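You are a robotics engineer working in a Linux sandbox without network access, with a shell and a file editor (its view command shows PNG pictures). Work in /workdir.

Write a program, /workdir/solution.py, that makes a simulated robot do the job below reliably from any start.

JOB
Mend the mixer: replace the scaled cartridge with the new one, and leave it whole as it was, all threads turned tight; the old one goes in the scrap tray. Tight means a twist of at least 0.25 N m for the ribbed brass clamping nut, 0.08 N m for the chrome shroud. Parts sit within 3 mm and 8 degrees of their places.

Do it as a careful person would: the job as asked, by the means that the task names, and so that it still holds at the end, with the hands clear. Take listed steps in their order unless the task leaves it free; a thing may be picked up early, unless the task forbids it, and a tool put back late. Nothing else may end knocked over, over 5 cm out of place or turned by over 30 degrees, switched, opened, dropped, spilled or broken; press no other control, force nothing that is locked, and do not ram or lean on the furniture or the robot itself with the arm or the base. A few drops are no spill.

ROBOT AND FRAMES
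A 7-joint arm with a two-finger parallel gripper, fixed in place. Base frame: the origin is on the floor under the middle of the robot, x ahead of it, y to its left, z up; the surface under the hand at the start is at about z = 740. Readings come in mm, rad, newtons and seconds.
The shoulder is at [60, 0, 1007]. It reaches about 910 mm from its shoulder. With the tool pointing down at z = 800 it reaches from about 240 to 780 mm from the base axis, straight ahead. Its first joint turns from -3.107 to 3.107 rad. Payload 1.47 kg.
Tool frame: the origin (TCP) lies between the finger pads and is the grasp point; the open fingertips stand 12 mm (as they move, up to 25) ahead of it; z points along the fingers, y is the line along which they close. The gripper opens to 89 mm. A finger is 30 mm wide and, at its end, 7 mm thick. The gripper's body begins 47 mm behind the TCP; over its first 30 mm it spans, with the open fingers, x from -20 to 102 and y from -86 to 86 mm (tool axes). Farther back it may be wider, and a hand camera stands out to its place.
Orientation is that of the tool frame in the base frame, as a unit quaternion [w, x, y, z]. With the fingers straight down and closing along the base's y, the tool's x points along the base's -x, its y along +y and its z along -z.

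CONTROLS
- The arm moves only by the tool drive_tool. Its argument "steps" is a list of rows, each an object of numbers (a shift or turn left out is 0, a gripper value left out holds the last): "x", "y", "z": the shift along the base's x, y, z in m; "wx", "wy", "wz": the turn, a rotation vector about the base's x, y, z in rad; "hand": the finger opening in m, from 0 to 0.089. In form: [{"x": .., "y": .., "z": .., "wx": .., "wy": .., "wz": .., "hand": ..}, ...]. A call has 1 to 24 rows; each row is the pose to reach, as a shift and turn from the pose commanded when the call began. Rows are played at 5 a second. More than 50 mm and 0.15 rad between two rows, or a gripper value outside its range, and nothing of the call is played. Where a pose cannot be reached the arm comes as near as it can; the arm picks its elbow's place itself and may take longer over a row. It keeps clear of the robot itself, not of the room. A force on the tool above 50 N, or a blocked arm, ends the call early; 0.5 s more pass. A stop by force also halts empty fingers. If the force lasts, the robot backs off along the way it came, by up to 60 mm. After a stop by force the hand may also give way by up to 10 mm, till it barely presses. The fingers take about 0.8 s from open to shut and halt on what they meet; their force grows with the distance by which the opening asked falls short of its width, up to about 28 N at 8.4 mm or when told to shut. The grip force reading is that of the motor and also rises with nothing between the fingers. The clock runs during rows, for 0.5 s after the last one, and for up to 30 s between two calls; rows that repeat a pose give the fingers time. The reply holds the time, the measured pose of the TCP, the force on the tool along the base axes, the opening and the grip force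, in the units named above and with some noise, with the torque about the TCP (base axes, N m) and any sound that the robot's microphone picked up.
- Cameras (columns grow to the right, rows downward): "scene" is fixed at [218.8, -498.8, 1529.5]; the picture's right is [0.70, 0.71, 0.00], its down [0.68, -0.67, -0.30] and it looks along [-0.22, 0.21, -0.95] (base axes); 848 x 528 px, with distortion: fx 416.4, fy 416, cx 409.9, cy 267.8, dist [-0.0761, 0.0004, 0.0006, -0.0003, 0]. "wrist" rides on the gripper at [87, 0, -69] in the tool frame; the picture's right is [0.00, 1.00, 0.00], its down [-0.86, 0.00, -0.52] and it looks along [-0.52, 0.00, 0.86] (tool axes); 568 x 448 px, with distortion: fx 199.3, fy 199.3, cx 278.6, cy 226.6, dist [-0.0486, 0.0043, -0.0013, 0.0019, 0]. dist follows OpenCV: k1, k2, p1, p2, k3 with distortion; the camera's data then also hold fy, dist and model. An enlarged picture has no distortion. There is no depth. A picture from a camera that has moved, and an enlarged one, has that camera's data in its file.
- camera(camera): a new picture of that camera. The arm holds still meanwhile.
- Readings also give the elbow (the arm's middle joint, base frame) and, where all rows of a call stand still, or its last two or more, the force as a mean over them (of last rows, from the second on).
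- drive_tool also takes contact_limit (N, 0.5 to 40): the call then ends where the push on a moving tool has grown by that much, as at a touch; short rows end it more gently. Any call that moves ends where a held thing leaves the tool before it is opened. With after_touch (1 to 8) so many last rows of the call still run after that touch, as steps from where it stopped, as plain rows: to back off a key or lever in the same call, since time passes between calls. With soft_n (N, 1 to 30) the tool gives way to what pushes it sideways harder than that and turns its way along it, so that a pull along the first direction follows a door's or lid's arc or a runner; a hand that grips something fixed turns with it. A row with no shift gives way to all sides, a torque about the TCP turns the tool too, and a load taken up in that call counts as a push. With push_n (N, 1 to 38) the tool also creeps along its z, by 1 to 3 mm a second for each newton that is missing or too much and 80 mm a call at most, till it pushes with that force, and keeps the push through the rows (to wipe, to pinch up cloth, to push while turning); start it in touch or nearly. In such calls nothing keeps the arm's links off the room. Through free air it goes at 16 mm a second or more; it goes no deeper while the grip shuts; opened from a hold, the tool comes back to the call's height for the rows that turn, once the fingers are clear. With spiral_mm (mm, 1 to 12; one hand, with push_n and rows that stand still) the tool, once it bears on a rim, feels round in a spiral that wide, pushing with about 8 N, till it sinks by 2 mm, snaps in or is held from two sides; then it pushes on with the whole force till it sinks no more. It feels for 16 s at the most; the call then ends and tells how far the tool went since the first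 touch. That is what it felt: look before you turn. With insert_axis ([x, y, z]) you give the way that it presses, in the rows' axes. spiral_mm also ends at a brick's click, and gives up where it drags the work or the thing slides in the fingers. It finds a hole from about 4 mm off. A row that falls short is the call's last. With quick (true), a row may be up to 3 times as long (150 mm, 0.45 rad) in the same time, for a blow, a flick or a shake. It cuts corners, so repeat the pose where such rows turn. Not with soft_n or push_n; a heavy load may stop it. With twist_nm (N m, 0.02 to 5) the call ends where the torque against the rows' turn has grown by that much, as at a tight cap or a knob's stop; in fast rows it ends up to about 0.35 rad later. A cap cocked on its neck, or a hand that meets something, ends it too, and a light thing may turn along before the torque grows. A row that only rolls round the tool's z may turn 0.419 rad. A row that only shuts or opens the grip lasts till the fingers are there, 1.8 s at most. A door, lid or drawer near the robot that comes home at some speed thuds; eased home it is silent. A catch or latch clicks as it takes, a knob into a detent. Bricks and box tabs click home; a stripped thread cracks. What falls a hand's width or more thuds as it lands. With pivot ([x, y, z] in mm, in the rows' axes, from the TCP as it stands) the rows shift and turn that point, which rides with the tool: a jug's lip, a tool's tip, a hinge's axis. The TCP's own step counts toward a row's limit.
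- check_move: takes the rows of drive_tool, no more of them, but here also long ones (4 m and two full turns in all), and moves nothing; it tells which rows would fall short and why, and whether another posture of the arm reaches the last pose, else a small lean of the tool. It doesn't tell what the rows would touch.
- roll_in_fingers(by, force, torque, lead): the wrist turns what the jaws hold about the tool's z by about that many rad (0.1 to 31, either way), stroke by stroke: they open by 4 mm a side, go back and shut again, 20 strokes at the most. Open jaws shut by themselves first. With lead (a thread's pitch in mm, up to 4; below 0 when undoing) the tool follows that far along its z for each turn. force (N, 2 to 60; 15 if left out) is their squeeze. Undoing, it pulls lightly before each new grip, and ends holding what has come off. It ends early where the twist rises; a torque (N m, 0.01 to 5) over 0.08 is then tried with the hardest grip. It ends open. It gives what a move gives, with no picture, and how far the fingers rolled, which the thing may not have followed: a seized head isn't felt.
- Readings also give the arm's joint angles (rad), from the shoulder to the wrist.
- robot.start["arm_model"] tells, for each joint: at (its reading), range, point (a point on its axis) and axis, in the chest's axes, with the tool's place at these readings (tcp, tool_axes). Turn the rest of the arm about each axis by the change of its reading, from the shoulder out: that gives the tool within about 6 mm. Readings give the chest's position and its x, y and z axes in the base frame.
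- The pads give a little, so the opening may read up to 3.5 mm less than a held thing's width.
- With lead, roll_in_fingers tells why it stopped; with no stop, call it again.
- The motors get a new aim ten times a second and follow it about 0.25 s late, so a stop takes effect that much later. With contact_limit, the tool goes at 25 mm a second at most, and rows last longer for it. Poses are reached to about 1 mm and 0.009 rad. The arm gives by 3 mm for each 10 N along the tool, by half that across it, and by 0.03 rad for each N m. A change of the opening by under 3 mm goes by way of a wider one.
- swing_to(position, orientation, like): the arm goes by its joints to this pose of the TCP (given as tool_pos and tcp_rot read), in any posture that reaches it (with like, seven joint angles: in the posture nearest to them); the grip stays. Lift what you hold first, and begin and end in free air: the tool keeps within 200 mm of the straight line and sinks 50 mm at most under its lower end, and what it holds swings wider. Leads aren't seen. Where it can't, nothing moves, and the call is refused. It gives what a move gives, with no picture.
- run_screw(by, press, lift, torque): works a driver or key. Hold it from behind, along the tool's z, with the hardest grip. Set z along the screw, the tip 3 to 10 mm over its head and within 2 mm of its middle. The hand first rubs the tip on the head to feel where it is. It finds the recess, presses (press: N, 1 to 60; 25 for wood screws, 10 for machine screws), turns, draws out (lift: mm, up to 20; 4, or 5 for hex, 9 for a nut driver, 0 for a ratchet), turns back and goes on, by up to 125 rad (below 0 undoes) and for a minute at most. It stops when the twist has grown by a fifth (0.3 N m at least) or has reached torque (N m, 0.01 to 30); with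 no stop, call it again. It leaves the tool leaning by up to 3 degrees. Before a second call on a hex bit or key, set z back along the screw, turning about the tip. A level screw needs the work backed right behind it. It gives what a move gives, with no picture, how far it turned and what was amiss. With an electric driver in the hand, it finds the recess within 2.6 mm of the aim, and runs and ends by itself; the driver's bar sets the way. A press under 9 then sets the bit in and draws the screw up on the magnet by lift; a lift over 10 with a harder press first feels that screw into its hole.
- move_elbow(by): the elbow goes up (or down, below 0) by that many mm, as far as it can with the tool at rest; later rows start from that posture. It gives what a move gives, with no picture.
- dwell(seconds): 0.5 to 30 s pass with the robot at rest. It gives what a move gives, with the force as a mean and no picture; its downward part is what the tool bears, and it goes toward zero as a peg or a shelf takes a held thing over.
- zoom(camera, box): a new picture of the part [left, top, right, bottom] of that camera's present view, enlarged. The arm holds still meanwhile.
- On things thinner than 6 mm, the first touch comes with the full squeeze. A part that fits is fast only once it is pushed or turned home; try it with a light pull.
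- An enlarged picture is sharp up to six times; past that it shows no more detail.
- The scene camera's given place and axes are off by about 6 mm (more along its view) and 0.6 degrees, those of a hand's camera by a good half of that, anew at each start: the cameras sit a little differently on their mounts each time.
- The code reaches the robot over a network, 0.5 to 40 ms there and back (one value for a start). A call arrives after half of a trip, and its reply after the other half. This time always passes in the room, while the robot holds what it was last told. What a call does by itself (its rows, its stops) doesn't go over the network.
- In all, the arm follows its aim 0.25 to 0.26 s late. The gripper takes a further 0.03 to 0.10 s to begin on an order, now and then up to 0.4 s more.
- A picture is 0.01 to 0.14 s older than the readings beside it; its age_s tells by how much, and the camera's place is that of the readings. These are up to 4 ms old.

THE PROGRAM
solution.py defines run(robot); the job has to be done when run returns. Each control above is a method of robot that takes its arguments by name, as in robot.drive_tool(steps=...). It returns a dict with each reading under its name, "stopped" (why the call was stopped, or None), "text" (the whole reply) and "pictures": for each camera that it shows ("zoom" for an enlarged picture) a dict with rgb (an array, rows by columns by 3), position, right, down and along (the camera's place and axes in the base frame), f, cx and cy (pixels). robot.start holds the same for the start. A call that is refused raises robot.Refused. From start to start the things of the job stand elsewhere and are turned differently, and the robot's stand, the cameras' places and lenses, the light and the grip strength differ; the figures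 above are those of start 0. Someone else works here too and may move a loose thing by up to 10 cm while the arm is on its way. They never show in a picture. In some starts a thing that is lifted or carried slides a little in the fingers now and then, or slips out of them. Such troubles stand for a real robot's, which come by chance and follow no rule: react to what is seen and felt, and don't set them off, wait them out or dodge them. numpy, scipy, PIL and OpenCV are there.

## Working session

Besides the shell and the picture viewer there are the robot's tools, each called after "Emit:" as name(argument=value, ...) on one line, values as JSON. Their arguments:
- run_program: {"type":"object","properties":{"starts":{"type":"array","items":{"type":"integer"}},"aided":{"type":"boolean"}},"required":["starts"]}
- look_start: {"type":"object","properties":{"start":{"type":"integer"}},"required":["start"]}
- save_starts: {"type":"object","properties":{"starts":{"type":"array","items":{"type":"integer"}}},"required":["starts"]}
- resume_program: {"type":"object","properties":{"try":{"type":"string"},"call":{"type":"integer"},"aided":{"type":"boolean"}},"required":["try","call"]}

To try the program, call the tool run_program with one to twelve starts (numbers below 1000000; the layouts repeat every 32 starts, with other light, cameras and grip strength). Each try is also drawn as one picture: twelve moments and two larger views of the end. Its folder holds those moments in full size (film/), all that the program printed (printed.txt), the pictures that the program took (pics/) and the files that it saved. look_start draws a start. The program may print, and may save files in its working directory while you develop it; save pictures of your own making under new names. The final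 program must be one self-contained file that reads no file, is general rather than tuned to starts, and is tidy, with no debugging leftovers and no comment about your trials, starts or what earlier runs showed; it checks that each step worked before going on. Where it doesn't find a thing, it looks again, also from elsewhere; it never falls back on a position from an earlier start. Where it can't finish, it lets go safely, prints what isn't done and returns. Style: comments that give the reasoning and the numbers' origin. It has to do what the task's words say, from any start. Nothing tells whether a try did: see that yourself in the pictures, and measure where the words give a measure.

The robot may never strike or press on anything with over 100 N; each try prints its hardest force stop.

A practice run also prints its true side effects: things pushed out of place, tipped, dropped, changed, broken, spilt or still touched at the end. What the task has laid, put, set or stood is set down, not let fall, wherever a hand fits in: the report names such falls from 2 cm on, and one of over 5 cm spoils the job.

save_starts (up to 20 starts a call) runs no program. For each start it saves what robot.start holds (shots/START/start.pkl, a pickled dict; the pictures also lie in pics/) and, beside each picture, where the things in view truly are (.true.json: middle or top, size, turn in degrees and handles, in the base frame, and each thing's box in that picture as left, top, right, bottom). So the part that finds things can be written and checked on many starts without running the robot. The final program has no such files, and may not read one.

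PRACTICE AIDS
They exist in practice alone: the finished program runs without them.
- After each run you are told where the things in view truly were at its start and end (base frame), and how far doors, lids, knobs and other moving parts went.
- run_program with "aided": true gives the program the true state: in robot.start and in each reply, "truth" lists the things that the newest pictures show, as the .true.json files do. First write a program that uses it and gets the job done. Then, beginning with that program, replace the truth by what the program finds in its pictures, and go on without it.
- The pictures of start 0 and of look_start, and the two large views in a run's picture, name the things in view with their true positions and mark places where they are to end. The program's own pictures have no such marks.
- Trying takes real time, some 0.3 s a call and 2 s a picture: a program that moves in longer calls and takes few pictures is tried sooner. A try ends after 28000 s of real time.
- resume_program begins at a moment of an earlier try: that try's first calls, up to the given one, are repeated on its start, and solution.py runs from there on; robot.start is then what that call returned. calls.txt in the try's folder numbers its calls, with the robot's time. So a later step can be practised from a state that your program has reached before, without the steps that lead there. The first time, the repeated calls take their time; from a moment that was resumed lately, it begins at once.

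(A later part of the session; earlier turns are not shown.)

```bash
cd /workdir; cat src/c_shape.py src/c_shape_plate.py src/d_arm.py
```

```text
# ---------------------------------------------------------------- fitting shapes to edges

# Edges are rows of a point and its direction, this far apart.
SPACING = 1.5


def circle(radius, z):
    angles = np.linspace(0, 2 * math.pi, int(2 * math.pi * radius / SPACING), endpoint=False)
    c, s = np.cos(angles), np.sin(angles)
    return np.column_stack([radius * c, radius * s, z + 0 * c, -s, c, 0 * c])


def line(a, b):
    count = max(1, int(length(b - a) / SPACING))
    along = (np.arange(count)[:, None] + 0.5) / count
    return np.hstack([a + along * (b - a), np.tile((b - a) / length(b - a), (count, 1))])


def lines(chains):
    return [line(a, b) for chain in chains for a, b in zip(np.array(chain, float), np.array(chain[1:], float))]


class Shape:
    """A body of revolution, given by the (radius, height) corners of its cross-section, with
    boxes (two opposite corners each) and open chains of straight edges. Its origin is its foot.
    `flank` are chains that show instead when it lies on its side, given for the side of +y."""

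    GRAIN = 0.25

    def __init__(self, section, boxes=(), chains=(), flank=()):
        self.section = np.array(section, float)
        self.boxes = np.array(boxes, float).reshape(-1, 2, 3)
        self.radius, self.height = self.section.max(0)
        pieces = [circle(r, z) for r, z in self.section if r > 0]
        for box in self.boxes:
            corners = box[np.indices((2, 2, 2)).reshape(3, -1).T, np.arange(3)]
            pieces += [line(a, b) for a in corners for b in corners if np.sum(b > a) == 1 and np.all(b >= a)]
        self.fixed = np.vstack(pieces + lines(chains))
        self.flank = lines(flank)
        self.middle = UP * self.fixed[:, 2].max() / 2
        self.size = np.linalg.norm(self.fixed[:, :3] - self.middle, axis=1).max()
        # A loose cloud over its surface serves to keep other things off it.
        walls = [circle(*(a + share * (b - a))) for a, b in zip(self.section, self.section[1:])
                 if b[1] - a[1] > 12 for share in np.arange(10, b[1] - a[1], 10) / (b[1] - a[1])]
        self.cloud = np.vstack([self.fixed[::4]] + [wall[::6] for wall in walls])[:, :3]
        # The solid is shaved by a grain so that it does not hide its own edges.
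        solid = np.zeros((int(self.height / self.GRAIN) + 8, int(self.radius / self.GRAIN) + 8), np.uint8)
        cv2.fillPoly(solid, [np.round(self.section / self.GRAIN + [0, 3]).astype(np.int32)], 1)
        self.solid = cv2.erode(solid, np.ones((3, 3), np.uint8))

    def holds(self, points):
        row = np.clip(np.round(points[..., 2] / self.GRAIN + 3), 0, self.solid.shape[0] - 1).astype(int)
        column = np.minimum(np.hypot(points[..., 0], points[..., 1]) / self.GRAIN, self.solid.shape[1] - 1).astype(int)
        inside = self.solid[row, column] > 0
        for low, high in self.boxes:
            inside |= ((points > low + 0.4) & (points < high - 0.4)).all(-1)
        return inside

    def edges(self, view, pose, others=()):
        """Points and directions, in the shape's frame, of the edges that a view shows of it.
        `others` are (shape, pose) of things that may stand in front."""
        eye = pose.local(view.frame.origin)
        pieces = [self.fixed]
        if self.flank and abs(pose.axes[2, 1]) > 0.7:
            pieces = [piece * np.tile([1, np.sign(pose.axes[2, 1]), 1], 2) for piece in self.flank]
        for (r, z), (next_r, next_z) in zip(self.section, self.section[1:]):
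            # Rising stretches of the section are outer walls: their outline depends on the viewpoint.
            if next_z - z > 3 and 0 < r < length(eye[:2]):
                for side in (1, -1):
                    out = unit(bearing(eye) + side * math.acos(r / length(eye[:2])))
                    pieces.append(line(at(r * out, z), at(next_r * out, next_z)))
        points, directions = np.hsplit(np.vstack(pieces), 2)
        rays = (eye - points) / np.linalg.norm(eye - points, axis=1, keepdims=True)
        way = points + np.concatenate([np.arange(1, 10, 0.7), np.arange(10, 80, 1.4)])[:, None, None] * rays
        hidden = self.holds(way)
        for shape, place in others:
            hidden |= shape.holds(place.local(pose.place(way)))
        seen = ~hidden.any(0) & view.shows(pose.place(points))
        return points[seen], directions[seen]


def normals_of(view, pose, points, directions):
    along = view.project(pose.place(points + 0.1 * directions)) - view.project(pose.place(points))
    return along[:, ::-1] * [1, -1] / np.maximum(np.linalg.norm(along, axis=1, keepdims=True), 1e-9)


def edge_strength(view, pixels, normals, blur):
    """The step in colour across each normal, less the one along it, which is texture or grain."""
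    du, dv = (view.sample(slope, pixels) for slope in view.slopes(blur))
    nu, nv = normals[..., :1], normals[..., 1:]
    return np.maximum(np.linalg.norm(du * nu + dv * nv, axis=-1) - np.linalg.norm(dv * nu - du * nv, axis=-1), 0)


def saturated(strength):
    """The table's own mottling stays under 0.05; from about 0.3 on an edge is beyond doubt."""
    return strength ** 2 / (strength ** 2 + 0.12 ** 2)


def blur_for(view, pose, reach):
    """Pixels of blur that spread an edge over `reach` mm, in steps of half an octave."""
    pixels = max(1.0, reach / max(view.pixel_size(pose.origin), 1e-3))
    return 2 ** (round(2 * math.log2(min(pixels, 16))) / 2)


def support(shape, views, pose, shifts=STILL[None], reach=0.2, others=(), most=400):
    """For each shift of the pose, the share of the shape's edges that the views confirm."""
    total, count = np.zeros(len(shifts)), 0
    for view in views:
        points, directions = shape.edges(view, pose, others)
        thin = slice(None, None, len(points) // most + 1)
        normals = normals_of(view, pose, points[thin], directions[thin])
        pixels = view.project(pose.place(points[thin]) + shifts[:, None])
        total += saturated(edge_strength(view, pixels, normals, blur_for(view, pose, reach))).sum(1)
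        count += len(normals)
    return total / max(count, 30)


def least_support(shape, views, pose, others):
    """A check on a fit: its support in the worst of the views that have most of it in sight, with edges
    of each direction counting about alike, so that one long edge of another thing does not pass for it."""
    scores = []
    for view in views:
        points, directions = shape.edges(view, pose, others)
        if len(points) > max(30, 0.55 * len(shape.edges(view, pose)[0])):
            normals = normals_of(view, pose, points, directions)
            alike = np.sum(np.abs(normals @ normals.T) > math.cos(0.27), axis=1)
            strength = edge_strength(view, view.project(pose.place(points)), normals, blur_for(view, pose, 0.2))
            scores.append(np.average(saturated(strength), weights=1 / (alike + 10)))
    return min(scores, default=0.35)


def grid(reach, step):
    """Shifts that fill a box of these half sizes."""
    ticks = [np.arange(-(r // step), r // step + 1) * step for r in reach]
    return np.stack(np.meshgrid(*ticks), -1).reshape(-1, 3).astype(float)


def search(shape, views, poses, shifts, step, others=()):
    """The best supported of the poses under all the shifts."""
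    scores = np.array([support(shape, views, pose, shifts, step / 2, others, most=160) for pose in poses])
    which, shift = np.unravel_index(np.argmax(scores), scores.shape)
    return poses[which].moved(shifts[shift])


def match_edges(view, pose, points, directions, reach):
    """A sighting: for each edge point the strongest edge in the picture within `reach` mm across it."""
    normals = normals_of(view, pose, points, directions)
    pixels = view.project(pose.place(points))
    ticks = np.linspace(-1, 1, 21)
    span = max(reach / view.pixel_size(pose.origin), 2.0)
    strength = edge_strength(view, pixels + span * ticks[:, None, None] * normals, normals,
                             blur_for(view, pose, reach / 5))
    peak = (strength[1:-1] >= strength[:-2]) & (strength[1:-1] > strength[2:])
    best = 1 + np.argmax(peak * strength[1:-1] * np.exp(-2 * ticks[1:-1, None] ** 2), axis=0)
    before, top, after = (strength[best + k, np.arange(len(points))] for k in (-1, 0, 1))
    offset = span * (ticks[best] + 0.05 * np.clip((after - before) / np.maximum(2 * top - before - after, 1e-6), -1, 1))
    return view, points, pixels + offset[:, None] * normals, normals, np.sqrt(saturated(top)) * peak.any(0)


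def misses(sightings, pose):
    """How far, in mm, each sighted point lies off its edge, times its weight."""
    return np.concatenate([((view.project(pose.place(points)) - pixels) * normals).sum(1)
                           * view.pixel_size(pose.place(points)) * weights
                           for view, points, pixels, normals, weights in sightings])


def softened(off, most):
    """Misses that level off at `most`, so that a wrong edge pulls but little."""
    return off / np.sqrt(1 + (off / most) ** 2)


def refine(shape, views, guess, slack, axes=np.eye(3), others=()):
    """Pulls a pose onto the edges. `slack` says how far it may well lie from the guess
    along and about `axes`; a freedom without slack is held."""
    freedoms = np.diag(np.array(slack, float))[np.array(slack) > 0]

    def posed(values):
        change = values @ freedoms
        return guess.moved(axes @ change[:3], axes @ change[3:])

    scaled = np.zeros(len(freedoms))
    for reach in (2.0, 1.2, 0.7, 0.5):
        pose = posed(scaled)
        sightings = [match_edges(view, pose, *shape.edges(view, pose, others), reach) for view in views]

        def residuals(values):
            # Neighbouring points err alike, so each counts as if it were good to 0.5 mm only.
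            return np.concatenate([softened(misses(sightings, posed(values)), reach / 4) / 0.5, values])

        scaled = optimize.least_squares(residuals, scaled, method="lm", max_nfev=12 * len(scaled) + 12).x
    return posed(scaled)


def best_fit(shape, views, guesses, reach, slack, axes=np.eye(3), others=()):
    """(support, pose) of the best of the guesses, each shifted by up to `reach` along `axes`."""
    step = max(1.0, max(reach) / 8)
    pose = search(shape, views, guesses, grid(reach, step) @ axes.T, step, others)
    if step > 1.5:
        pose = search(shape, views, [pose], grid(np.minimum(reach, step), 1) @ axes.T, 1, others)
    pose = refine(shape, views, pose, slack, axes, others)
    return support(shape, views, pose, others=others)[0], pose


def plainer(plain, free):
    """Of two fits the one with fewer freedoms, unless the other is far better, or better and clearly elsewhere:
    more freedoms always gain up to a tenth of support, and bring a millimetre of noise."""
    change = plain[1].inverse() @ free[1]
    elsewhere = length(change.origin) > 3.5 or change.tilt > 0.07
    return free if free[0] > plain[0] + (0.04 if elsewhere else 0.16) else plain


# ---------------------------------------------------------------- the mixer's plate and the camera's mount

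# The mixer's steel-blue plate is 150 x 90, centred on the axis, with a rivet of 8.5 near each corner.
PLATE = np.array([75.0, 45.0])
RIVETS = np.array([[63.0, 33.0], [63.0, -33.0], [-63.0, 33.0], [-63.0, -33.0]])
RIVET_Z = 746.5
# The outline of a wide open fingertip in the tool frame, measured from the hand camera's pictures:
# end and back of the finger, front and far edge of its pad.
FINGERTIP = [[(15, 47.5, 10.6), (15, 51.5, 10.6)], [(15, 52.1, 9), (15, 52.1, -4)],
             [(9, 44.4, 9.9), (-9, 44.4, 9.9)], [(-13.7, 44.4, 3), (-13.7, 44.4, -12)]]


def plates(flat):
    """Poses, best first, of steel-blue rectangles within reach that have bare table round them."""
    # The mixer hides a part of the plate and of the table, so what is neither counts for little.
    other = 1.5 * flat.steel + 0.6 * (flat.seen & ~flat.bare & ~flat.steel)
    return [pose for _, pose in rectangles(flat, flat.steel, other, PLATE) if 300 < length(pose.xy - SHOULDER) < 800]


def rivet_places(pose):
    """The rivets of a plate at pose (x, y, direction)."""
    xy = pose[:2] + RIVETS @ np.array([unit(pose[2]), unit(pose[2] + math.pi / 2)])
    return np.column_stack([xy, np.full(4, RIVET_Z)])


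def find_rivet(view, guess, within):
    """The pixel of the grey disc on steel blue near a guessed place, or None."""
    flat = Map(view, guess[:2], within + 9, 0.25, RIVET_Z, grey=np.zeros(3))
    radius = np.hypot(*np.meshgrid(*[np.arange(-32, 33) * flat.cell] * 2))
    disc, rim = np.clip(4.5 - radius, 0, 0.5), np.clip(1.9 - np.abs(radius - 6.1), 0, 0.5)
    disc, rim = (disc / disc.sum()).astype(np.float32), (rim / rim.sum()).astype(np.float32)
    blueness = flat.blueness.astype(np.float32)
    around = cv2.filter2D(blueness, -1, rim)
    spread = np.sqrt(np.maximum(cv2.filter2D(blueness ** 2, -1, rim) - around ** 2, 0))
    contrast = around - cv2.filter2D(blueness, -1, disc)
    # An uneven surround means the plate's edge or the chrome body, not a rivet.
    score = contrast - 2 * spread
    whole = cv2.filter2D(flat.seen.astype(np.float32), -1, rim) > 0.99
    score[~whole | (np.linalg.norm(flat.xy - guess[:2], axis=-1) > within)] = -1
    i, j = np.unravel_index(np.argmax(score), score.shape)
    if score[i, j] < 0.1:
        return None
    near = np.s_[i - 4:i + 5, j - 4:j + 5]
    weight = np.maximum(contrast[near] - 0.9 * contrast[near].max(), 0)
    return view.project(at(np.tensordot(weight, flat.xy[near], 2) / weight.sum(), RIVET_Z))


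def sight_fingertips(view, reach):
    edges = np.vstack([line(*(np.array(ends) * [1, side, 1])) for ends in FINGERTIP for side in (1, -1)])
    return match_edges(view, view.tool, *np.hsplit(edges, 2), reach)


def fit_plate(rivets, tips, pose):
    """The plate's pose and the hand camera's mount error from rivets, as (view, number, pixel), and sightings
    of the fingertips. Seen from several sides, an error of the mount turns with the hand while the plate stays.
    Only the fingertips, being much nearer, tell a shifted camera from a turned one."""
    def rivet_misses(p):
        places = rivet_places(p[:3])
        for view, *_ in rivets + tips:
            view.remount(p[3:])
        return np.array([(view.project(places[k]) - pixel) * view.pixel_size(places[k]) for view, k, pixel in rivets])

    def residuals(p):
        # Rivets are good to 0.2 mm; the mount is off by about 3 mm and 0.006 rad.
        far = rivet_misses(p).ravel() / 0.2
        near = [softened(misses([sighting], sighting[0].tool), 0.4) for sighting in tips]
        return np.concatenate([far, *near, p[3:6] / 3, p[6:] / 0.006])

    fit = optimize.least_squares(residuals, np.concatenate([pose, np.zeros(6)]), loss="soft_l1", f_scale=2,
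                                 x_scale=[1, 1, 0.01, 1, 1, 1, 0.005, 0.005, 0.005])
    return fit.x[:3], fit.x[3:], np.linalg.norm(rivet_misses(fit.x), axis=1)


# ---------------------------------------------------------------- the arm

def hand_at(xy, z, heading, pitch=0.0):
    """The tool with its fingers down and its camera side towards `heading`, then tipped
    about the closing line so that the camera side rises by `pitch`."""
    return Pose(at(xy, z), turned(UP * heading) @ np.diag([1.0, -1.0, -1.0]) @ turned([0, pitch, 0]))


def outward(xy):
    return bearing(xy - SHOULDER)


def roll_of(tool):
    """The angle of the last joint, which ends at 3.05 to either side."""
    return wrap(outward(tool.xy) - tool.yaw)


def wrist_of(tool):
    """By the arm's model the wrist lies 247 behind the TCP and 76 off the tool's axis, towards the robot."""
    out, ahead = at(unit(outward(tool.xy)), 0), tool.axes[:, 2]
    aside = out - (out @ ahead) * ahead
    return tool.origin - 247 * ahead - 76 * aside / length(aside)


def posture(tool):
    """The joint angles that reach a pose with the elbow up and the wrist the right way over. By the arm's
    model upper arm and forearm are 298 and 351 long, and stand 0.177 and 0.222 off their joints' axes."""
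    wrist = wrist_of(tool) - at(SHOULDER, 1007)
    far, lean = min(length(wrist), 648), math.atan2(length(wrist[:2]), wrist[2])
    upper = lean - math.acos((298 ** 2 + far ** 2 - 351 ** 2) / (2 * 298 * far)) - 0.177
    fore = lean + math.acos((351 ** 2 + far ** 2 - 298 ** 2) / (2 * 351 * far)) + 0.222
    pitch = math.atan2(tool.axes[:2, 2] @ unit(bearing(wrist)), -tool.axes[2, 2])
    return np.array([bearing(wrist), upper, 0, fore - upper, 0, math.pi - fore - pitch, roll_of(tool)])


def stretch(tool):
    """Above 0 the pose is too far: the straight arm holds the wrist 644 from the shoulder, and 7 are kept in hand."""
    return length(wrist_of(tool) - at(SHOULDER, 1007)) - 637


def reachable(tool):
    """The arm also keeps a low wrist off its own stand, a plate of 300 x 350 about [10, 45]."""
    wrist = wrist_of(tool)
    off_stand = wrist[2] > 890 or length(np.maximum(np.abs(wrist[:2] - [10, 45]) - [150, 175], 0)) > 100
    return off_stand and stretch(tool) <= 0 and length(tool.xy - SHOULDER) > 240 and abs(roll_of(tool)) < 2.85


def within_reach(tool):
    """The pose, drawn in or pushed out as far as the arm needs it."""
    out = at(unit(outward(tool.xy)), 0)
    tool = tool.moved(out * max(0.0, 270 - length(tool.xy - SHOULDER)))
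    while stretch(tool) > 0 and length(tool.xy - SHOULDER) > 300:
        tool = tool.moved(-out * max(stretch(tool), 1.0))
    return tool


def way(start, goal, roll, step=45):
    """Poses a row apart from start to goal, on an arc round the shoulder that keeps away from the robot."""
    radii = length(start.xy - SHOULDER), length(goal.xy - SHOULDER)
    swing = wrap(outward(goal.xy) - outward(start.xy))
    turn = wrap(goal.yaw - start.yaw)
    # The last joint ends short of half a turn to either side: go the long way round if need be.
    if abs(roll + swing - turn) > math.pi and abs(turn) > 0.1:
        turn -= math.copysign(2 * math.pi, turn)
    tip = rotvec_of(turned(-UP * turn) @ goal.axes @ start.axes.T)
    if abs(turn) + length(tip) < 0.005:
        # Any turn lands anew with an error of this size, a mere shift does better.
        turn, tip = 0.0, STILL

    def pose(t):
        xy = SHOULDER + np.interp(t, [0, 1], radii) * unit(outward(start.xy) + t * swing)
        return Pose(at(xy, start.z + t * (goal.z - start.z)), turned(UP * turn * t) @ turned(tip * t) @ start.axes)

    distance = math.hypot(radii[1] - radii[0], swing * max(radii), goal.z - start.z)
    # Eased at both ends, the middle rows are a quarter longer than the mean. A row may turn 0.15; short ones turn less.
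    count = max(1, math.ceil(1.25 * max(distance / step, (abs(turn) + length(tip)) / min(0.14, step / 170))))
    times = np.arange(count + 1) / count
    return [pose(t) for t in times - np.sin(2 * math.pi * times) / (8 * math.pi)]


class Arm:
    """The robot's calls in mm and poses, with the newest readings."""

    # The arm creeps on after a move; after two more rows its readings and pictures agree.
    LINGER = 2

    def __init__(self, robot):
        self.robot = robot
        self.mount = np.zeros(6)
        self.read(robot.start)
        self.lens = robot.start["pictures"]["wrist"]
        self.eye = self.tool.inverse() @ camera_frame(self.lens)

    def read(self, reply):
        w, x, y, z = reply["tcp_rot"]
        self.tool = Pose(reply["tool_pos"], Rotation.from_quat([x, y, z, w]).as_matrix())
        self.force = np.array(reply.get("mean force", reply["ft_force"]), float)
        self.twist = reply["ft_torque"][2]
        self.opening = reply["opening"]
        self.joints = np.array(reply["joint angles"])
        self.roll = self.joints[6]
        self.stopped = reply["stopped"] or ""

    def call(self, control, **arguments):
        try:
            return getattr(self.robot, control)(**arguments)
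        except self.robot.Refused as refusal:
            raise Refusal(f"{control} was refused: {refusal}")

    def act(self, control, **arguments):
        self.read(self.call(control, **arguments))
        if "held thing" in self.stopped:
            raise Trouble("the part slipped out of the fingers")

    def play(self, rows, opening=None, **options):
        """Rows of (shift, turn), both counted from where the call begins."""
        steps = [dict(zip(("x", "y", "z", "wx", "wy", "wz"), map(float, (*(shift / 1000), *turn))))
                 for shift, turn in rows]
        if opening is not None:
            for step in steps:
                step["hand"] = float(np.clip(opening, 0, 89)) / 1000
        self.act("drive_tool", steps=steps, **options)

    def swing(self, goal, like):
        """By the joints. It only sets the posture right, so the job goes on where it cannot be done."""
        x, y, z, w = Rotation.from_matrix(goal.axes).as_quat().tolist()
        with contextlib.suppress(Refusal):
            self.act("swing_to", position=goal.origin.tolist(), orientation=[w, x, y, z], like=like.tolist())

    def raise_elbow(self, within=0.45):
        """Each move swivels the elbow a little to one side, till the reach and the last joint's angle
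        differ from the model's. Swung back by 0.35 at a time, the tool strays by 5 mm at most.
        False where that does not help, for the shoulder or the wrist has turned over."""
        tool, swivel = self.tool, math.pi / 2
        while within < abs(self.joints[2]) < swivel - 0.05 and abs(self.joints[4]) < math.pi / 2:
            swivel = abs(self.joints[2])
            change = (posture(tool) - self.joints) * [1, 1, 1, 1, 1, 1, 0]
            self.swing(tool, self.joints + change * min(1.0, 0.35 / np.abs(change).max()))
        return abs(self.joints[2]) < 0.8 and abs(self.joints[4]) < math.pi / 2

    def rest(self, rows=2, opening=None, **options):
        """Rows that stand still: they give the fingers time and the force as a mean."""
        self.play([(STILL, STILL)] * rows, opening, **options)

    def shift(self, by, step=40, **options):
        count = max(1, math.ceil(length(by) / step))
        self.play([(by * min(k / count, 1), STILL) for k in range(1, count + 1 + self.LINGER)], **options)

    def feel(self, by, newtons, step=5):
        """Goes at 25 mm/s or less; true if it touched something on the way."""
        calls = math.ceil(length(by) / (22 * step))
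        for _ in range(calls):
            self.shift(by / calls, step, contact_limit=newtons)
            if self.stopped:
                return True
        return False

    def move(self, goal, opening=None, step=45, **options):
        path = way(self.tool, goal, self.roll, step)
        path += path[-1:] * self.LINGER
        for k in range(0, len(path) - 1, 24):
            base = path[k]
            rows = [(pose.origin - base.origin, rotvec_of(pose.axes @ base.axes.T)) for pose in path[k + 1:k + 25]]
            self.play(rows, opening, **options)
            if self.stopped:
                raise Trouble(f"the arm was stopped: {self.stopped}")
        # A row that falls short ends a call without a stop.
        if length(goal.origin - self.tool.origin) > 20:
            raise Trouble("the arm fell short")

    def settle(self, goal, within=0.8):
        """To a near pose. A move lands within about 0.7 mm and 0.009 rad; a few corrections halve that."""
        for _ in range(2):
            if length(rotvec_of(goal.axes @ self.tool.axes.T)) > 0.02 * within:
                self.move(goal)
        for _ in range(3):
            if length(goal.origin - self.tool.origin) > within:
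                self.shift(goal.origin - self.tool.origin)
        if length(goal.origin - self.tool.origin) > 3:
            raise Trouble("the arm does not reach the place")

    def view(self, picture):
        # The frame given with a picture has an error that does not turn with the hand; the tool's has none.
        return View(picture, self.tool @ self.eye, self.mount, self.tool, self.opening)

    def look(self):
        return self.view(self.call("camera", camera="wrist")["pictures"]["wrist"])

    def zoom(self, points):
        """An enlarged picture that holds the points; six times is the most that is sharp."""
        camera = Camera(self.lens, self.tool @ self.eye, self.mount)
        size = np.array([camera.width, camera.height])
        pixels = camera.project(points)
        pixels = np.clip(pixels[pixels[:, 0] > -1e3], 0, size)
        if not len(pixels):
            return self.look()
        half = size / 2 * np.clip(np.max(np.ptp(pixels, axis=0) / size), 1 / 6, 0.99)
        middle = np.clip((pixels.min(0) + pixels.max(0)) / 2, half, size - half)
        box = [int(v) for v in (*(middle - half), *(middle + half))]
        return self.view(self.call("zoom", camera="wrist", box=box)["pictures"]["zoom"])
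```

```bash
cd /workdir; cat src/e_parts.py
```

```text
# ---------------------------------------------------------------- the things on the table

def mirrored(half):
    return half + [(x, -y, z) for x, y, z in half[::-1]]


# The shapes are measured from enlarged pictures of the parts. The mixer's frame has its origin on
# the table under the axis and x along the spout; lever and cartridge have x along handle and lug.
BODY = Shape([(0, 0), (27, 0), (27, 80), (0, 80)], boxes=[[(26, -15.5, 61), (138.5, 15.5, 70.3)]],
             chains=[mirrored([(-x, 0.1, z), (-x, y, z), (x, y, z), (x, 0.1, z)]) for x, y, z in ((75, 45, 5), (44, 39, 13))])
NECK = Shape([(18.3, 0), (19.75, 0), (19.75, 21.2), (18.3, 21.2)],
             chains=[[(19.2, y, 11), (19.2, y, 21.2), (17.7, y, 21.2), (17.7, y, 11)] for y in (-4.2, 4.2)])
CARTRIDGE = Shape([(0, 0), (17.4, 0), (17.4, 33.6), (11.8, 33.6), (11.8, 53.6), (0, 54)],
                  boxes=[[(-4.6, -4.6, 54), (4.6, 4.6, 70.8)], [(17, -4, 10.4), (20.4, 4, 21.5)]])
WASHER = Shape([(12.65, 0.3), (17, 0), (17.25, 5.4), (12.55, 5)])
NUT = Shape([(21, 0), (23.9, 0), (23.2, 32.9), (12.65, 32.9), (12.65, 29.8), (21, 29)])
RING = Shape([(12.6, 0.3), (17, 0), (16.95, 7), (12.7, 6.8)])
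SHROUD = Shape([(24.8, 0), (27, 0), (25.5, 51), (21, 54.7), (13, 54.7), (13, 52.3), (21.3, 52.3), (23.5, 42.5)])
# Where chrome does not face up it mirrors the table, so the lever shows little but its uppermost edges.
LEVER = Shape([(0, 0), (21.8, 0), (20.4, 24.9), (0, 25)],
              chains=[mirrored([(18, 12.2, 24.7), (72.8, 9, 28.6), (77, 7.2, 29.1), (78.8, 3, 29.3)])],
              flank=[[(19, 13.7, 24), (75.5, 8.5, 30.5), (75.5, 8.5, 25), (19, 13.7, 17.5)]]
              + [[at(r * unit(a), z) for a in np.linspace(0.45, 2.7, 9)] for r, z in ((22.3, 0), (20.9, 23.5))])

STEM_TOP = 891.0
TRAY = np.array([65.0, 50.0])
TRAY_FLOOR, TRAY_RIM = 744.0, 775.0
TRAY_WALL = np.array([p + UP * 25 for p in grid([*TRAY, 10], 5) if np.any(np.abs(p[:2]) == TRAY)])
# The leaflet's stand covers 420 x 193 and rises to 265 at 60 degrees from its front edge, at -y.
BOARD = np.array([210.0, 96.5])
WEDGE = np.array([(x, y, z) for x in (-210, 210) for y, z in ((-96.5, 0), (96.5, 0), (56.5, 265))])


class Part:
    """A loose part. Its foot is at `seat` when it is in place and at `entry` just above its first
    close fit. Standing, it is held `width` wide with the fingertips `bite` above its foot; lying,
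    with the fingers' middle at `waist`. `key` is the direction of its x axis from the spout's,
    where that matters, and `twist` what its thread is to be tightened to."""

    def __init__(self, name, shape, seat, entry, width, bite, waist, key=None, twist=0.0, colour=None):
        self.name, self.shape, self.seat, self.entry = name, shape, seat, entry
        self.width, self.bite, self.waist = width, bite, waist
        self.key, self.twist, self.colour = key, twist, colour
        # Ring and washer are flat, and alike from both faces.
        self.thin = shape.height < 10
        self.pose = None
        self.tightened = False

    @property
    def middle(self):
        return self.pose.place(self.shape.middle)

    @property
    def upright(self):
        return self.pose.axes[2, 2] > 0.7

    @property
    def lying(self):
        return abs(self.pose.axes[2, 2]) <= 0.7

    def askew(self, pose):
        """The pose tipped about the part's middle, by 14 and 29 degrees to eight sides."""
        middle = Pose(pose.place(self.shape.middle))
        return [Pose(middle.origin, turned(at(angle * unit(k * math.pi / 4), 0))) @ middle.inverse() @ pose
                for angle in (0.25, 0.5) for k in range(8)]

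    def grounded(self, pose):
        return pose.lifted(TABLE - pose.place(self.shape.cloud)[:, 2].min())

    def rests(self, xy):
        """For each way it can come to rest on the table with its middle over xy, poses all round."""
        # (attitude, number of directions to try)
        ways = [(STILL, 1 if self.key is None else 60)]
        if self.shape is LEVER:
            # On its edge, the lever rolls by 9 degrees till the handle's tip lies on the table.
            on_edge = [rotvec_of(turned([0, 0.16, 0]) @ turned([side * math.pi / 2, 0, 0])) for side in (1, -1)]
            ways += [(attitude, 60) for attitude in ([math.pi, 0, 0], *on_edge)]
        else:
            ways.append(([0, -math.pi / 2, 0], 36))
            if self.shape in (NUT, SHROUD):
                ways.append(([math.pi, 0, 0], 1))
        yaw = self.pose.yaw if self.pose else 0.0
        for attitude, count in ways:
            tipped = self.grounded(Pose(STILL, turned(attitude)) @ Pose(-self.shape.middle))
            poses = [Pose.upright(xy, 0, yaw + 2 * math.pi * k / count) @ tipped for k in range(count)]
            # A lying part looks much alike end for end, so each half of the directions gets its own fit.
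            # Of a thin one, the face away from the robot counts as its top: that is easier to turn up.
            away = [pose.axes[:2, 2] @ (xy - SHOULDER) > -1 or self.shape is LEVER for pose in poses]
            yield [pose for pose, is_away in zip(poses, away) if is_away]
            if not (all(away) or self.thin):
                yield [pose for pose, is_away in zip(poses, away) if not is_away]


def hand_boxes(opening):
    """(low corner, high corner) in the tool frame: the fingers' tips and roots, the body, the arm behind it."""
    tip, inner = tips_ahead(opening), opening / 2
    boxes = [[(-20, -86, -77), (102, 86, -47)], [(-50, -60, -250), (102, 60, -77)]]
    for front, thick in ((tip, 9), (tip - 15, 16), (tip - 32, 40)):
        boxes += [[(-15, inner, -47), (15, inner + thick, front)], [(-15, -inner - thick, -47), (15, -inner, front)]]
    return np.array(boxes, float)


class Bench:
    """What is known of the things on the table, and of the one in the hand."""

    def __init__(self):
        self.lever = Part("lever", LEVER, 875, 895, 43.4, 2, waist=1.5, key=0.0)
        # The job asks for 0.08 and 0.25 N m. The shroud meets a hard stop at 0.16, so 0.2 means
        # that it is home; the nut gains 0.035 a degree, and the pads slip on it from about 0.5.
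        self.shroud = Part("shroud", SHROUD, 820, 866, 53.5, 18, waist=31, twist=0.2)
        self.nut = Part("clamping nut", NUT, 830, 848, 46.8, 8, waist=21, twist=0.36, colour="brass")
        self.ring = Part("stop ring", RING, 863, 877, 33.2, 0.7, waist=3.5, colour="red")
        self.washer = Part("slip washer", WASHER, 854, 877, 33.6, 0.7, waist=2.7, colour="white")
        self.old = Part("scaled cartridge", CARTRIDGE, 820, 845, 24, 35.5, waist=40, key=math.pi / 2)
        self.new = Part("new cartridge", CARTRIDGE, 820, 845, 24, 35.5, waist=40, key=math.pi / 2, colour="blue")
        self.cover = [self.lever, self.shroud, self.ring, self.nut, self.washer]
        self.parts = self.cover + [self.old, self.new]
        self.mixer = self.tray = self.board = None
        # The part in the hand, its pose in the tool frame, and the opening that holds it.
        self.held, self.grip, self.held_width = None, None, 0.0

    def seat(self, part):
        return Pose.upright(self.mixer.xy, part.seat, self.mixer.yaw + (part.key or 0.0))

    @property
    def table(self):
        """The mixer's frame, or that turned by half, so that y points away from the robot.
        In it the table reaches about 700 to either side, and from 340 to 380 to the front."""
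        return self.mixer @ Pose.upright([0, 0], 0, math.pi * (self.mixer.local(at(SHOULDER, 0))[1] > 0))

    def on_table(self, xy):
        x, y, _ = self.table.local(at(xy, 0))
        return abs(x) < 660 and y > -340

    def on_mixer(self, part):
        return part.pose is not None and length(part.middle[:2] - self.mixer.xy) < 25 and part.middle[2] > 815

    def in_tray(self, part):
        return bool(np.all(np.abs(self.tray.local(part.middle)[:2]) < TRAY - 12)) and part.middle[2] < TRAY_RIM + 15

    def things(self, but=(), near=None):
        """(shape, pose) of the mixer and of the parts that are neither in `but` nor in the hand."""
        if self.mixer is None:
            return []
        parts = [p for p in self.parts if p.pose is not None and p not in but and p is not self.held]
        things = [(BODY, self.mixer), (NECK, self.seat(self.new))] + [(p.shape, p.pose) for p in parts]
        return [thing for thing in things if near is None or length(thing[1].xy - near) < 130]

    def has_room(self, part, pose):
        """False where the part would have the tray's wall, or the mixer above its plate, right inside it."""
        walls = [self.mixer.place(BODY.cloud[BODY.cloud[:, 2] > 15])]
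        walls += [self.tray.place(TRAY_WALL)] if self.tray else []
        points, shape = pose.local(np.vstack(walls)), part.shape
        return np.sum((np.hypot(points[:, 0], points[:, 1]) < shape.radius - 7)
                      & (points[:, 2] > 3) & (points[:, 2] < shape.height - 3)) < 3

    def obstacles(self, but=()):
        """Points all over the things on the table."""
        clouds = [np.zeros((1, 3))] + [pose.place(shape.cloud) for shape, pose in self.things(but)]
        if self.tray is not None:
            clouds.append(self.tray.place(TRAY_WALL))
        if self.board is not None:
            # It is found to about 10 mm, so it is taken 15 larger all round.
            block = grid([*(BOARD + 15), 135], 15) + UP * 135
            slope = (block[:, 1] + BOARD[1] + 15) * math.tan(math.pi / 3) - block[:, 2]
            shell = (slope >= 0) & ((slope < 30) | (np.abs(block[:, 0]) > BOARD[0]))
            clouds.append(self.board.place(block[shell]))
        return np.vstack(clouds)

    def lowest(self, tool, opening):
        """The height of the lowest corner of the fingers or of what they hold."""
        tips = grid([1, 1, 0], 1) * [15, opening / 2 + 7, 0] + UP * tips_ahead(opening)
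        points = tips if self.held is None else np.vstack([tips, self.grip.place(self.held.shape.cloud)])
        return tool.place(points)[:, 2].min()


def hand_gap(tool, opening, obstacles):
    """The least distance from hand and wrist to the obstacles, below 0 for one inside; 100 stands for any more."""
    near = tool.local(obstacles[np.linalg.norm(obstacles - tool.origin, axis=1) < 420])
    boxes = hand_boxes(opening)
    beyond = np.maximum(boxes[:, 0] - near[:, None], near[:, None] - boxes[:, 1])
    hand = np.linalg.norm(np.maximum(beyond, 0), axis=-1) + np.minimum(beyond.max(-1), 0)
    wrist = np.linalg.norm(near - tool.local(wrist_of(tool)), axis=1) - 60
    return min(hand.min(initial=100), wrist.min(initial=100))
```

```bash
cd /workdir; cat src/f_find.py
```

```text
# ---------------------------------------------------------------- getting about and finding things

# No loose thing stands taller than the cartridge, 812, so above this height only known ones are in the way.
FREE = 828.0
# The foot of a part on its way onto or off the mixer waits this high, clear of the stem.
HOVER = STEM_TOP + 20
# A part that is there has 0.6 of its edges confirmed or more, other things up to 0.47.
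SURE = 0.56
# With less room than this the hand may touch, for shapes and places are known no better.
TIGHT = 3.0


def ball(middle, radius):
    return middle + radius * np.vstack([np.eye(3), -np.eye(3), grid([1, 1, 1], 1) / math.sqrt(3)])


class Pilot:
    """Takes the hand through free air."""

    def __init__(self, arm, bench):
        self.arm, self.bench = arm, bench

    def gaps(self, tools, opening):
        """The room that the hand, with what it holds, has at each pose."""
        bench = self.bench
        obstacles = bench.obstacles()
        gaps = np.array([hand_gap(tool, opening, obstacles) for tool in tools])
        if bench.held:
            points = np.array([(tool @ bench.grip).place(bench.held.shape.cloud) for tool in tools])
            gaps = np.minimum(gaps, cKDTree(obstacles).query(points, distance_upper_bound=100)[0].min(1))
        return gaps

    def raised(self, tool, level, opening):
        """The pose, lifted so far that nothing of the hand or its load is lower than `level`."""
        return tool.lifted(max(0.0, level - self.bench.lowest(tool, opening)))

    def go(self, goal, opening=None):
        """A hand that tips outward takes the wrist through its straight position. Unless that is done in
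        the arm's own plane, the wrist turns over, and the arm reaches less far."""
        arm = self.arm
        wide = max(arm.opening, opening or 0)

        def righted(tool):
            return within_reach(self.raised(hand_at(tool.xy, tool.z, tool.yaw), FREE, wide))

        if posture(arm.tool)[5] < 0.4:
            self.travel(righted(arm.tool), opening)
        if not arm.raise_elbow():
            self.unwind(outward(arm.tool.xy))
        if posture(goal)[5] < 0.4:
            self.travel(righted(goal), opening)
            arm.raise_elbow(0.12)
        self.travel(goal, opening)

    def unwind(self, out):
        """Brings the arm into its plain posture, facing `out`. That may swing
        the tool 200 wide and 50 down, so it is done high up and near the robot."""
        aloft = hand_at(SHOULDER + 350 * unit(out), 1100, out)
        with contextlib.suppress(Trouble):
            self.travel(hand_at(aloft.xy, aloft.z, out - roll_of(self.arm.tool)), None)
        self.arm.swing(aloft, posture(aloft))

    def travel(self, goal, opening):
        """Straight to the goal if that way is clear, else over the stem (892), the lever (909) or the leaflet (1005)."""
        start = self.arm.tool
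        wide = max(self.arm.opening, opening or 0)
        enough = min(16, *(self.gaps([start, goal], wide) - 1))
        routes = []
        for level in (0, HOVER, 930, 1030):
            corners = [within_reach(self.raised(end, level, wide)) for end in (start, goal)
                       if self.bench.lowest(end, wide) < level - 3] + [goal]
            tools = [tool for a, b in zip([start] + corners, corners) for tool in way(a, b, roll_of(a), step=25)]
            routes.append((min(self.gaps(tools, wide).min(), enough), corners))
            if routes[-1][0] >= enough:
                break
        room, corners = max(routes, key=lambda route: route[0])
        # A load is carried at little over half speed; where the way is tight, the hand feels its way.
        pace = {"step": 6, "contact_limit": 6} if room < TIGHT else {"step": 28 if self.bench.held else 45}
        for corner in corners:
            self.arm.raise_elbow()
            self.arm.move(corner, opening, **pace)

    def way_out(self, level):
        """The shifts after which hand and load can rise to `level`: none, unless something overhangs them."""
        low, opening = self.arm.tool.lifted(8), self.arm.opening

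        def room(shift):
            aside = low.moved(shift)
            tools = way(low, aside, 0, step=12) + way(aside, self.raised(aside, level, opening), 0, step=12)
            return min(self.gaps(tools, opening).min(), TIGHT) if reachable(aside) else -100

        if room(STILL) > min(self.gaps([low], opening)[0], TIGHT) - 1.5:
            return []
        shifts = [at(far * unit(self.bench.mixer.yaw + k * math.pi / 4), 0) for far in (25, 50, 110) for k in range(8)]
        return [8 * UP, max(shifts, key=room)]

    def lookout(self, xy, z, heading):
        """A pose for the camera, as near to the one wished for as reach and room allow."""
        opening = self.arm.opening if self.bench.held else 89
        tools = [within_reach(hand_at(xy, height, heading)) for height in np.arange(z, 1070, 30)]
        return tools[int(np.argmax(np.minimum(self.gaps(tools, opening), 18)))]

    def round_about(self, xy, z, turns):
        """Stops over a place with the camera turned so far from outward, in the order of least turning."""
        for turn in sorted(turns, reverse=bool(self.arm.roll < 0)):
            self.go(self.lookout(xy, z, outward(xy) + turn), None if self.bench.held else 89)
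            yield


class Finder:
    """Finds the things in the hand camera's pictures and notes them on the bench."""

    def __init__(self, pilot):
        self.pilot, self.arm, self.bench = pilot, pilot.arm, pilot.bench
        # The table's colour in the hand camera, which all other colours are measured against.
        self.grey = None

    def survey(self):
        """Finds the mixer, the leaflet, the tray and the new cartridge before anything is touched."""
        arm, bench = self.arm, self.bench
        for guess in self.plate_guesses():
            views = self.measure_mixer(guess)
            if views:
                break
        else:
            raise Trouble("the mixer was not found")
        for part in bench.cover + [bench.old]:
            part.pose = bench.seat(part)
        self.grey = Map(views[0], bench.mixer.xy, 250, 6, TABLE).grey
        self.note_board(views)
        if not self.note_tray(views, bench.mixer.xy, 450):
            self.find_tray()
        places = self.candidates(bench.new, views, bench.mixer.xy)
        if places:
            bench.new.pose = Pose.upright(places[0], TABLE)
        else:
            self.find(bench.new)

    def plate_guesses(self):
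        """Places where the plate seems to be: in the first pictures, then in new ones from all round."""
        def guesses(view):
            under = view.frame.origin[:2] + 150 * view.frame.axes[:2, 2]
            grey = Map(view, under, 220, 6, TABLE).grey
            return plates(Map(view, SHOULDER, 850, 5, RIVET_Z, grey))[:2]

        arm, pictures = self.arm, self.arm.robot.start["pictures"]
        yield from guesses(arm.view(pictures["wrist"]))
        yield from guesses(View(pictures["scene"], camera_frame(pictures["scene"])))
        for angle in (0, 0.7, 1.4, -0.7, -1.4, -2.1, 2.1):
            arm.move(hand_at(SHOULDER + 520 * unit(angle), 1060, angle))
            yield from guesses(arm.look())

    def measure_mixer(self, guess):
        """Measures the mixer's pose and the camera's mount from the rivets, seen from five sides.
        Gives the wide pictures taken on the way, or nothing if there is no mixer at the guess."""
        arm = self.arm
        out = outward(guess.xy)
        self.pilot.unwind(out)
        # The fingertips pass over the leaflet; the camera stands over the mixer and sees all four rivets.
        arm.move(within_reach(hand_at(guess.xy - 70 * unit(out), 1040, out)), 89)
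        wide = [arm.look()]
        found = plates(Map(wide[0], guess.xy, 200, 2.5, RIVET_Z))
        if not found:
            return None
        plate = np.array([*found[0].xy, found[0].yaw])
        area = found[0].place(grid([1, 1, 0], 1) * [*(PLATE + 15), 0])
        close = [arm.zoom(area)]

        def sightings(within):
            return [(view, k, pixel) for view in close for k, rivet in enumerate(rivet_places(plate))
                    if (pixel := find_rivet(view, rivet, within)) is not None]

        if len(first := sightings(14)) < 2:
            return None
        plate = fit_plate(first, [], plate)[0]
        # The hand also shifts between the views, or a turn of the mount would pass for a turn of the mixer.
        for turn, aside, z in ((-3, -0.8, 965), (-1, 0.8, 935), (1, -0.8, 935), (3, 0.8, 965)):
            arm.move(hand_at(plate[:2] - 55 * unit(out + aside), z, out + turn * math.pi / 4))
            wide.append(arm.look())
            close.append(arm.zoom(area))
        for within, reach in ((12, 0), (3, 3), (2, 1.2)):
            seen = sightings(within)
            if len(seen) < 6:
                return None
            plate, mount, off = fit_plate(seen, [sight_fingertips(view, reach) for view in wide if reach], plate)
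            for view in wide + close:
                view.remount(mount)
        if np.median(off) > 0.7:
            return None
        arm.mount = mount
        # The plate looks the same from both ends; the spout and the lever's handle do not.
        self.bench.mixer = max((Pose.upright(plate[:2], TABLE, plate[2] + turn) for turn in (0, math.pi)),
                               key=lambda pose: support(BODY, wide, pose, reach=1)
                               + support(LEVER, wide, pose.lifted(self.bench.lever.seat - TABLE), reach=1))
        return wide

    def note_board(self, views):
        """The leaflet's stand is a white wedge behind the mixer, about parallel to the plate. It stands
        where, cast onto the table from each viewpoint, it covers most white and least bare table."""
        back = self.bench.table
        maps = [Map(view, back.xy, 450, 6, TABLE, Map(view, back.xy, 200, 6, TABLE).grey) for view in views]
        # Beyond the table's edges floor and wall are light too. The stand's shaded inside is barely so.
        cells = maps[0].xy - back.xy
        near = (np.linalg.norm(cells, axis=-1) < 450) & (cells @ back.axes[:2, 1] > -120)
        votes = [near * (1.0 * (flat.light > 0.2) - (flat.bare & (flat.light < 0.1))) for flat in maps]

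        def misfit(p):
            corners = (back @ Pose.upright(p[:2], 0, p[2])).place(WEDGE)
            return -sum(np.mean(vote * flat.behind(corners)) for flat, vote in zip(maps, votes))

        fit = optimize.differential_evolution(misfit, [(-600, 600), (60, 500), (-0.45, 0.45)],
                                              popsize=25, maxiter=40, seed=0, polish=False)
        self.bench.board = back @ Pose.upright(fit.x[:2], 0, fit.x[2]) if fit.fun < -0.005 else None

    def note_tray(self, views, middle, half):
        maps = [Map(view, middle, half, 3, TRAY_RIM - 5, self.grey) for view in views]
        red = agreed(maps, [flat.red for flat in maps])
        found = rectangles(maps[0], red, red, TRAY)
        if found and found[0][0] > 0.55:
            self.bench.tray = found[0][1]
            return True
        return False

    def stations(self):
        """Places from which all of the table within reach is seen."""
        table = self.bench.table
        x = table.local(at(SHOULDER, 0))[0]
        places = [(x, -150), (0, 0), (max(x - 400, -550), -150), (min(x + 400, 550), -150), (x, 100)]
        return [table.place(at(xy, 0))[:2] for xy in places]

    def find_tray(self):
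        """Looks for the tray where it was, with the camera right over it, and then all round."""
        last = [] if self.bench.tray is None else [self.bench.tray.xy]
        for xy in last + self.stations():
            for turns in ([0], [-1.8, 1.8]):
                stops = self.pilot.round_about(xy - 70 * unit(outward(xy)), 960, turns)
                if self.note_tray([self.arm.look() for _ in stops], xy, 350):
                    return
        raise Trouble("the scrap tray was not found")

    def explained(self, flat, part):
        """The cells of a map that are taken up by known things other than the part."""
        bench, body = self.bench, BODY.cloud
        # Column, spout and plate; a colour shows well enough against the plate.
        pieces = [np.hypot(body[:, 0], body[:, 1]) < 28, body[:, 2] > 60] + ([] if part.colour else [body[:, 2] < 15])
        clouds = [bench.mixer.place(body[piece]) for piece in pieces]
        clouds += [pose.place(shape.cloud) for shape, pose in bench.things(but=[part])[1:]]
        clouds += [bench.board.place(WEDGE)] if bench.board else []
        taken = np.any([flat.behind(cloud) for cloud in clouds], axis=0)
        if bench.tray and part.colour in (None, "red"):
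            taken |= flat.red & flat.behind(bench.tray.place(grid([1, 1, 1], 1) * [*(TRAY + 8), 18] + UP * 18))
        return flat.grown(taken, 9)

    def candidates(self, part, views, middle):
        """Places, likeliest first, where wide views agree on something new of the part's colour, or of any."""
        maps = [Map(view, middle, 450, 3, TABLE + 12, self.grey) for view in views]
        for flat in maps:
            flat.seen &= ~self.explained(flat, part)
        # Seen from different sides, the top of a thing falls on different cells.
        masks = [flat.grown(getattr(flat, part.colour or "uneven") & flat.seen, 10) for flat in maps]
        places = [blob.mean(0) for blob in maps[0].blobs(agreed(maps, masks) > 0.7, 400) if np.ptp(blob, axis=0).max() < 200]
        places = [xy for xy in places if 240 < length(xy - SHOULDER) < 880 and self.bench.on_table(xy)]
        fits = []
        for xy in sorted(places, key=lambda xy: length(xy - middle))[:6]:
            others = self.bench.things(but=[part], near=xy)
            poses = [search(part.shape, views, poses[::2], grid([30, 30, 0], 3), 3, others) for poses in part.rests(xy)]
            fits.append(max(((support(part.shape, views, pose, others=others)[0], pose) for pose in poses
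                             if self.bench.has_room(part, pose)), key=lambda fit: fit[0], default=(0, None)))
        return [pose.place(part.shape.middle)[:2] for score, pose in sorted(fits, key=lambda fit: -fit[0]) if score > 0.4]

    def close_views(self, part, middle, radius):
        """Enlarged pictures from above. Two sides do for a round part; the cartridge's lug
        may hide from them, and the lever has too few sharp edges."""
        turns = (-0.9, 0.9) if part.key is None else (-2.0, 0.0, 2.0)
        top = max(middle[2] + part.shape.height / 2, STEM_TOP if middle[2] > 815 else 0)
        return [self.arm.zoom(ball(middle, radius))
                for _ in self.pilot.round_about(middle[:2], max(top + 38, 860), turns)]

    def look_on_table(self, part, xy):
        """(support, pose) from a close look for the part, in any attitude, within 24 mm of a place."""
        shape = part.shape
        views = self.close_views(part, at(xy, TABLE + min(shape.middle[2], 25)), shape.size + 22)
        others = self.bench.things(but=[part], near=xy)
        fits = []
        for poses in part.rests(xy):
            turn = 0.1 * (len(poses) > 1)
            fit = best_fit(shape, views, poses, [24, 24, 0], [3, 3, 0, 0, 0, turn], others=others)
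            # It may also rest on the plate or in the tray, 5 mm higher, or on their edge.
            fits.append(plainer(fit, best_fit(shape, views, [fit[1].lifted(3)], [4, 4, 3],
                                              [3, 3, 3, 0.1, 0.1, turn], others=others)))
        fits.sort(key=lambda fit: -fit[0] * self.bench.has_room(part, fit[1]))
        if 0.2 < fits[0][0] < SURE:
            # It may lean on something.
            poses = [part.grounded(pose) for _, rest in fits[:2] for pose in part.askew(rest)]
            fits[0] = plainer(fits[0], best_fit(shape, views, poses, [12, 12, 0], [3, 3, 3, 0.1, 0.1, 0.1], others=others))
        score, pose = fits[0]
        if shape is CARTRIDGE:
            # The square stem fits at each quarter turn, the lug only at one.
            count = 4 if pose.axes[2, 2] > 0.7 else 12
            poses = [pose @ Pose.upright([0, 0], 0, 2 * math.pi * k / count) for k in range(count)]
            pose = max(poses, key=lambda pose: support(shape, views, pose, reach=0.5, others=others, most=2000))
            score, pose = best_fit(shape, views, [pose], [0, 0, 0], [1, 1, 0, 0, 0, 0.1], pose.axes, others)
        # This also catches a part that was moved between the pictures.
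        score = min(score, least_support(shape, views, pose, others) + 0.12)
        return score * (self.has_colour(part, pose, views[-1]) and self.bench.has_room(part, pose)), pose

    def has_colour(self, part, pose, view):
        """Only their colour tells ring from washer, and the new cartridge from the old. It fills a quarter of the outline or more."""
        middle = pose.place(part.shape.middle)
        flat = Map(view, middle[:2], 80, 1, middle[2], self.grey)
        inside = flat.behind(pose.place(part.shape.cloud)) & flat.seen
        return (np.sum(getattr(flat, part.colour or "blue") & inside) > 0.12 * np.sum(inside)) == bool(part.colour)

    def look_on_mixer(self, part):
        """(support, pose) from a close look for the part in its place, or caught anywhere above it."""
        shape, seat = part.shape, self.bench.seat(part)
        rise = (part.entry - part.seat) / 2 + 2
        views = self.close_views(part, seat.place(shape.middle) + UP * 8, shape.size + 14)
        others = self.bench.things(but=[part], near=seat.xy)
        turn = 0.1 * (part.key is not None)
        seats = [seat.moved(STILL, UP * k * turn / 3) for k in (range(-6, 7) if turn else [0])]
        # The lever sags by 3 degrees on its stem.
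        fit = best_fit(shape, views, seats, [1, 1, 3], [1, 1, 2, 0, 0.05 * (shape is LEVER), turn], seat.axes, others)
        free = [3, 3, 3, 0.1, 0.1, turn]
        fit = plainer(fit, best_fit(shape, views, [pose.lifted(rise) for pose in seats], [6, 6, rise], free, others=others))

        def too_low(pose):
            """What seems to sit lower than the part's place is the rim of the part below."""
            return seat.local(pose.place(shape.middle))[2] < shape.middle[2] - 2.2

        if fit[0] < SURE or too_low(fit[1]):
            # It may hang askew on the cartridge's neck or stem.
            rise = (STEM_TOP - part.seat) / 2
            fit = plainer(fit, best_fit(shape, views, part.askew(seat.lifted(rise)), [12, 12, rise], free, others=others))
        return (0.0, seat) if too_low(fit[1]) else fit

    def looks(self, part):
        """Close looks for the part: where it was last, then round that place, then all over the table."""
        bench = self.bench
        last = part.middle if part.pose else at(bench.mixer.xy, TABLE)
        if bench.on_mixer(part) and part.pose.z < STEM_TOP:
            yield self.look_on_mixer(part)
        if part.pose and last[2] < 815:
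            yield self.look_on_table(part, last[:2])
        tried = []
        for count, station in enumerate([last[:2]] + self.stations()):
            views = [self.arm.look() for _ in self.pilot.round_about(station, 980, (-2.0, 0.0, 2.0))]
            for xy in self.candidates(part, views, station)[:2]:
                # It may still have been rolling at the first look, so a place gets two.
                if sum(length(xy - other) < 20 for other in tried) < 2:
                    tried.append(xy)
                    yield self.look_on_table(part, xy)
            if count == 0 and last[2] > 815 and length(last[:2] - bench.mixer.xy) < 60:
                yield self.look_on_mixer(part)
            if count == 0 and length(last[:2] - bench.tray.xy) < 120:
                yield self.look_on_table(part, bench.tray.xy)

    def find(self, part):
        """A doubtful sighting counts where the part was expected, or when no look finds better."""
        best = 0.0, None
        for score, pose in self.looks(part):
            if part.pose and length(pose.origin - part.pose.origin) < 4:
                score += 0.1
            best = max(best, (score, pose), key=lambda fit: fit[0])
            if score > SURE:
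                break
        part.pose = best[1] if best[0] > 0.48 else None
        if part.pose is None:
            raise Lost(f"the {part.name} was not found")

    def look_in_hand(self):
        """Measures how the part lies in the fingers now, for it may have slid."""
        bench, tool = self.bench, self.arm.tool
        if abs(self.arm.opening - bench.held_width) > 2.5:
            raise Trouble(f"the fingers do not hold the {bench.held.name}")
        shape, pose = bench.held.shape, tool @ bench.grip
        views = [self.arm.zoom(ball(pose.place(shape.middle), min(shape.size, 40) + 8))]
        turn = 0.1 * (bench.held.key is not None and bench.grip.tilt < 0.7)
        # The pads centre it between them and its weight draws it along them; all else is rare.
        plain = best_fit(shape, views, [pose], [0, 1, 8], [0, 1, 3, 0, 0, turn], tool.axes)
        pads = tool @ Pose(UP * 15)
        swung = [pads @ Pose(STILL, turned([0, pitch, 0])) @ pads.inverse() @ pose for pitch in np.arange(-4, 5) * 0.12]
        score, pose = plainer(plain, best_fit(shape, views, swung, [6, 0, 8], [3, 1, 3, 0.02, 0.1, turn], tool.axes))
        if score < 0.3:
            raise Trouble(f"the {bench.held.name} is not seen in the fingers")
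        bench.grip = tool.inverse() @ pose
```

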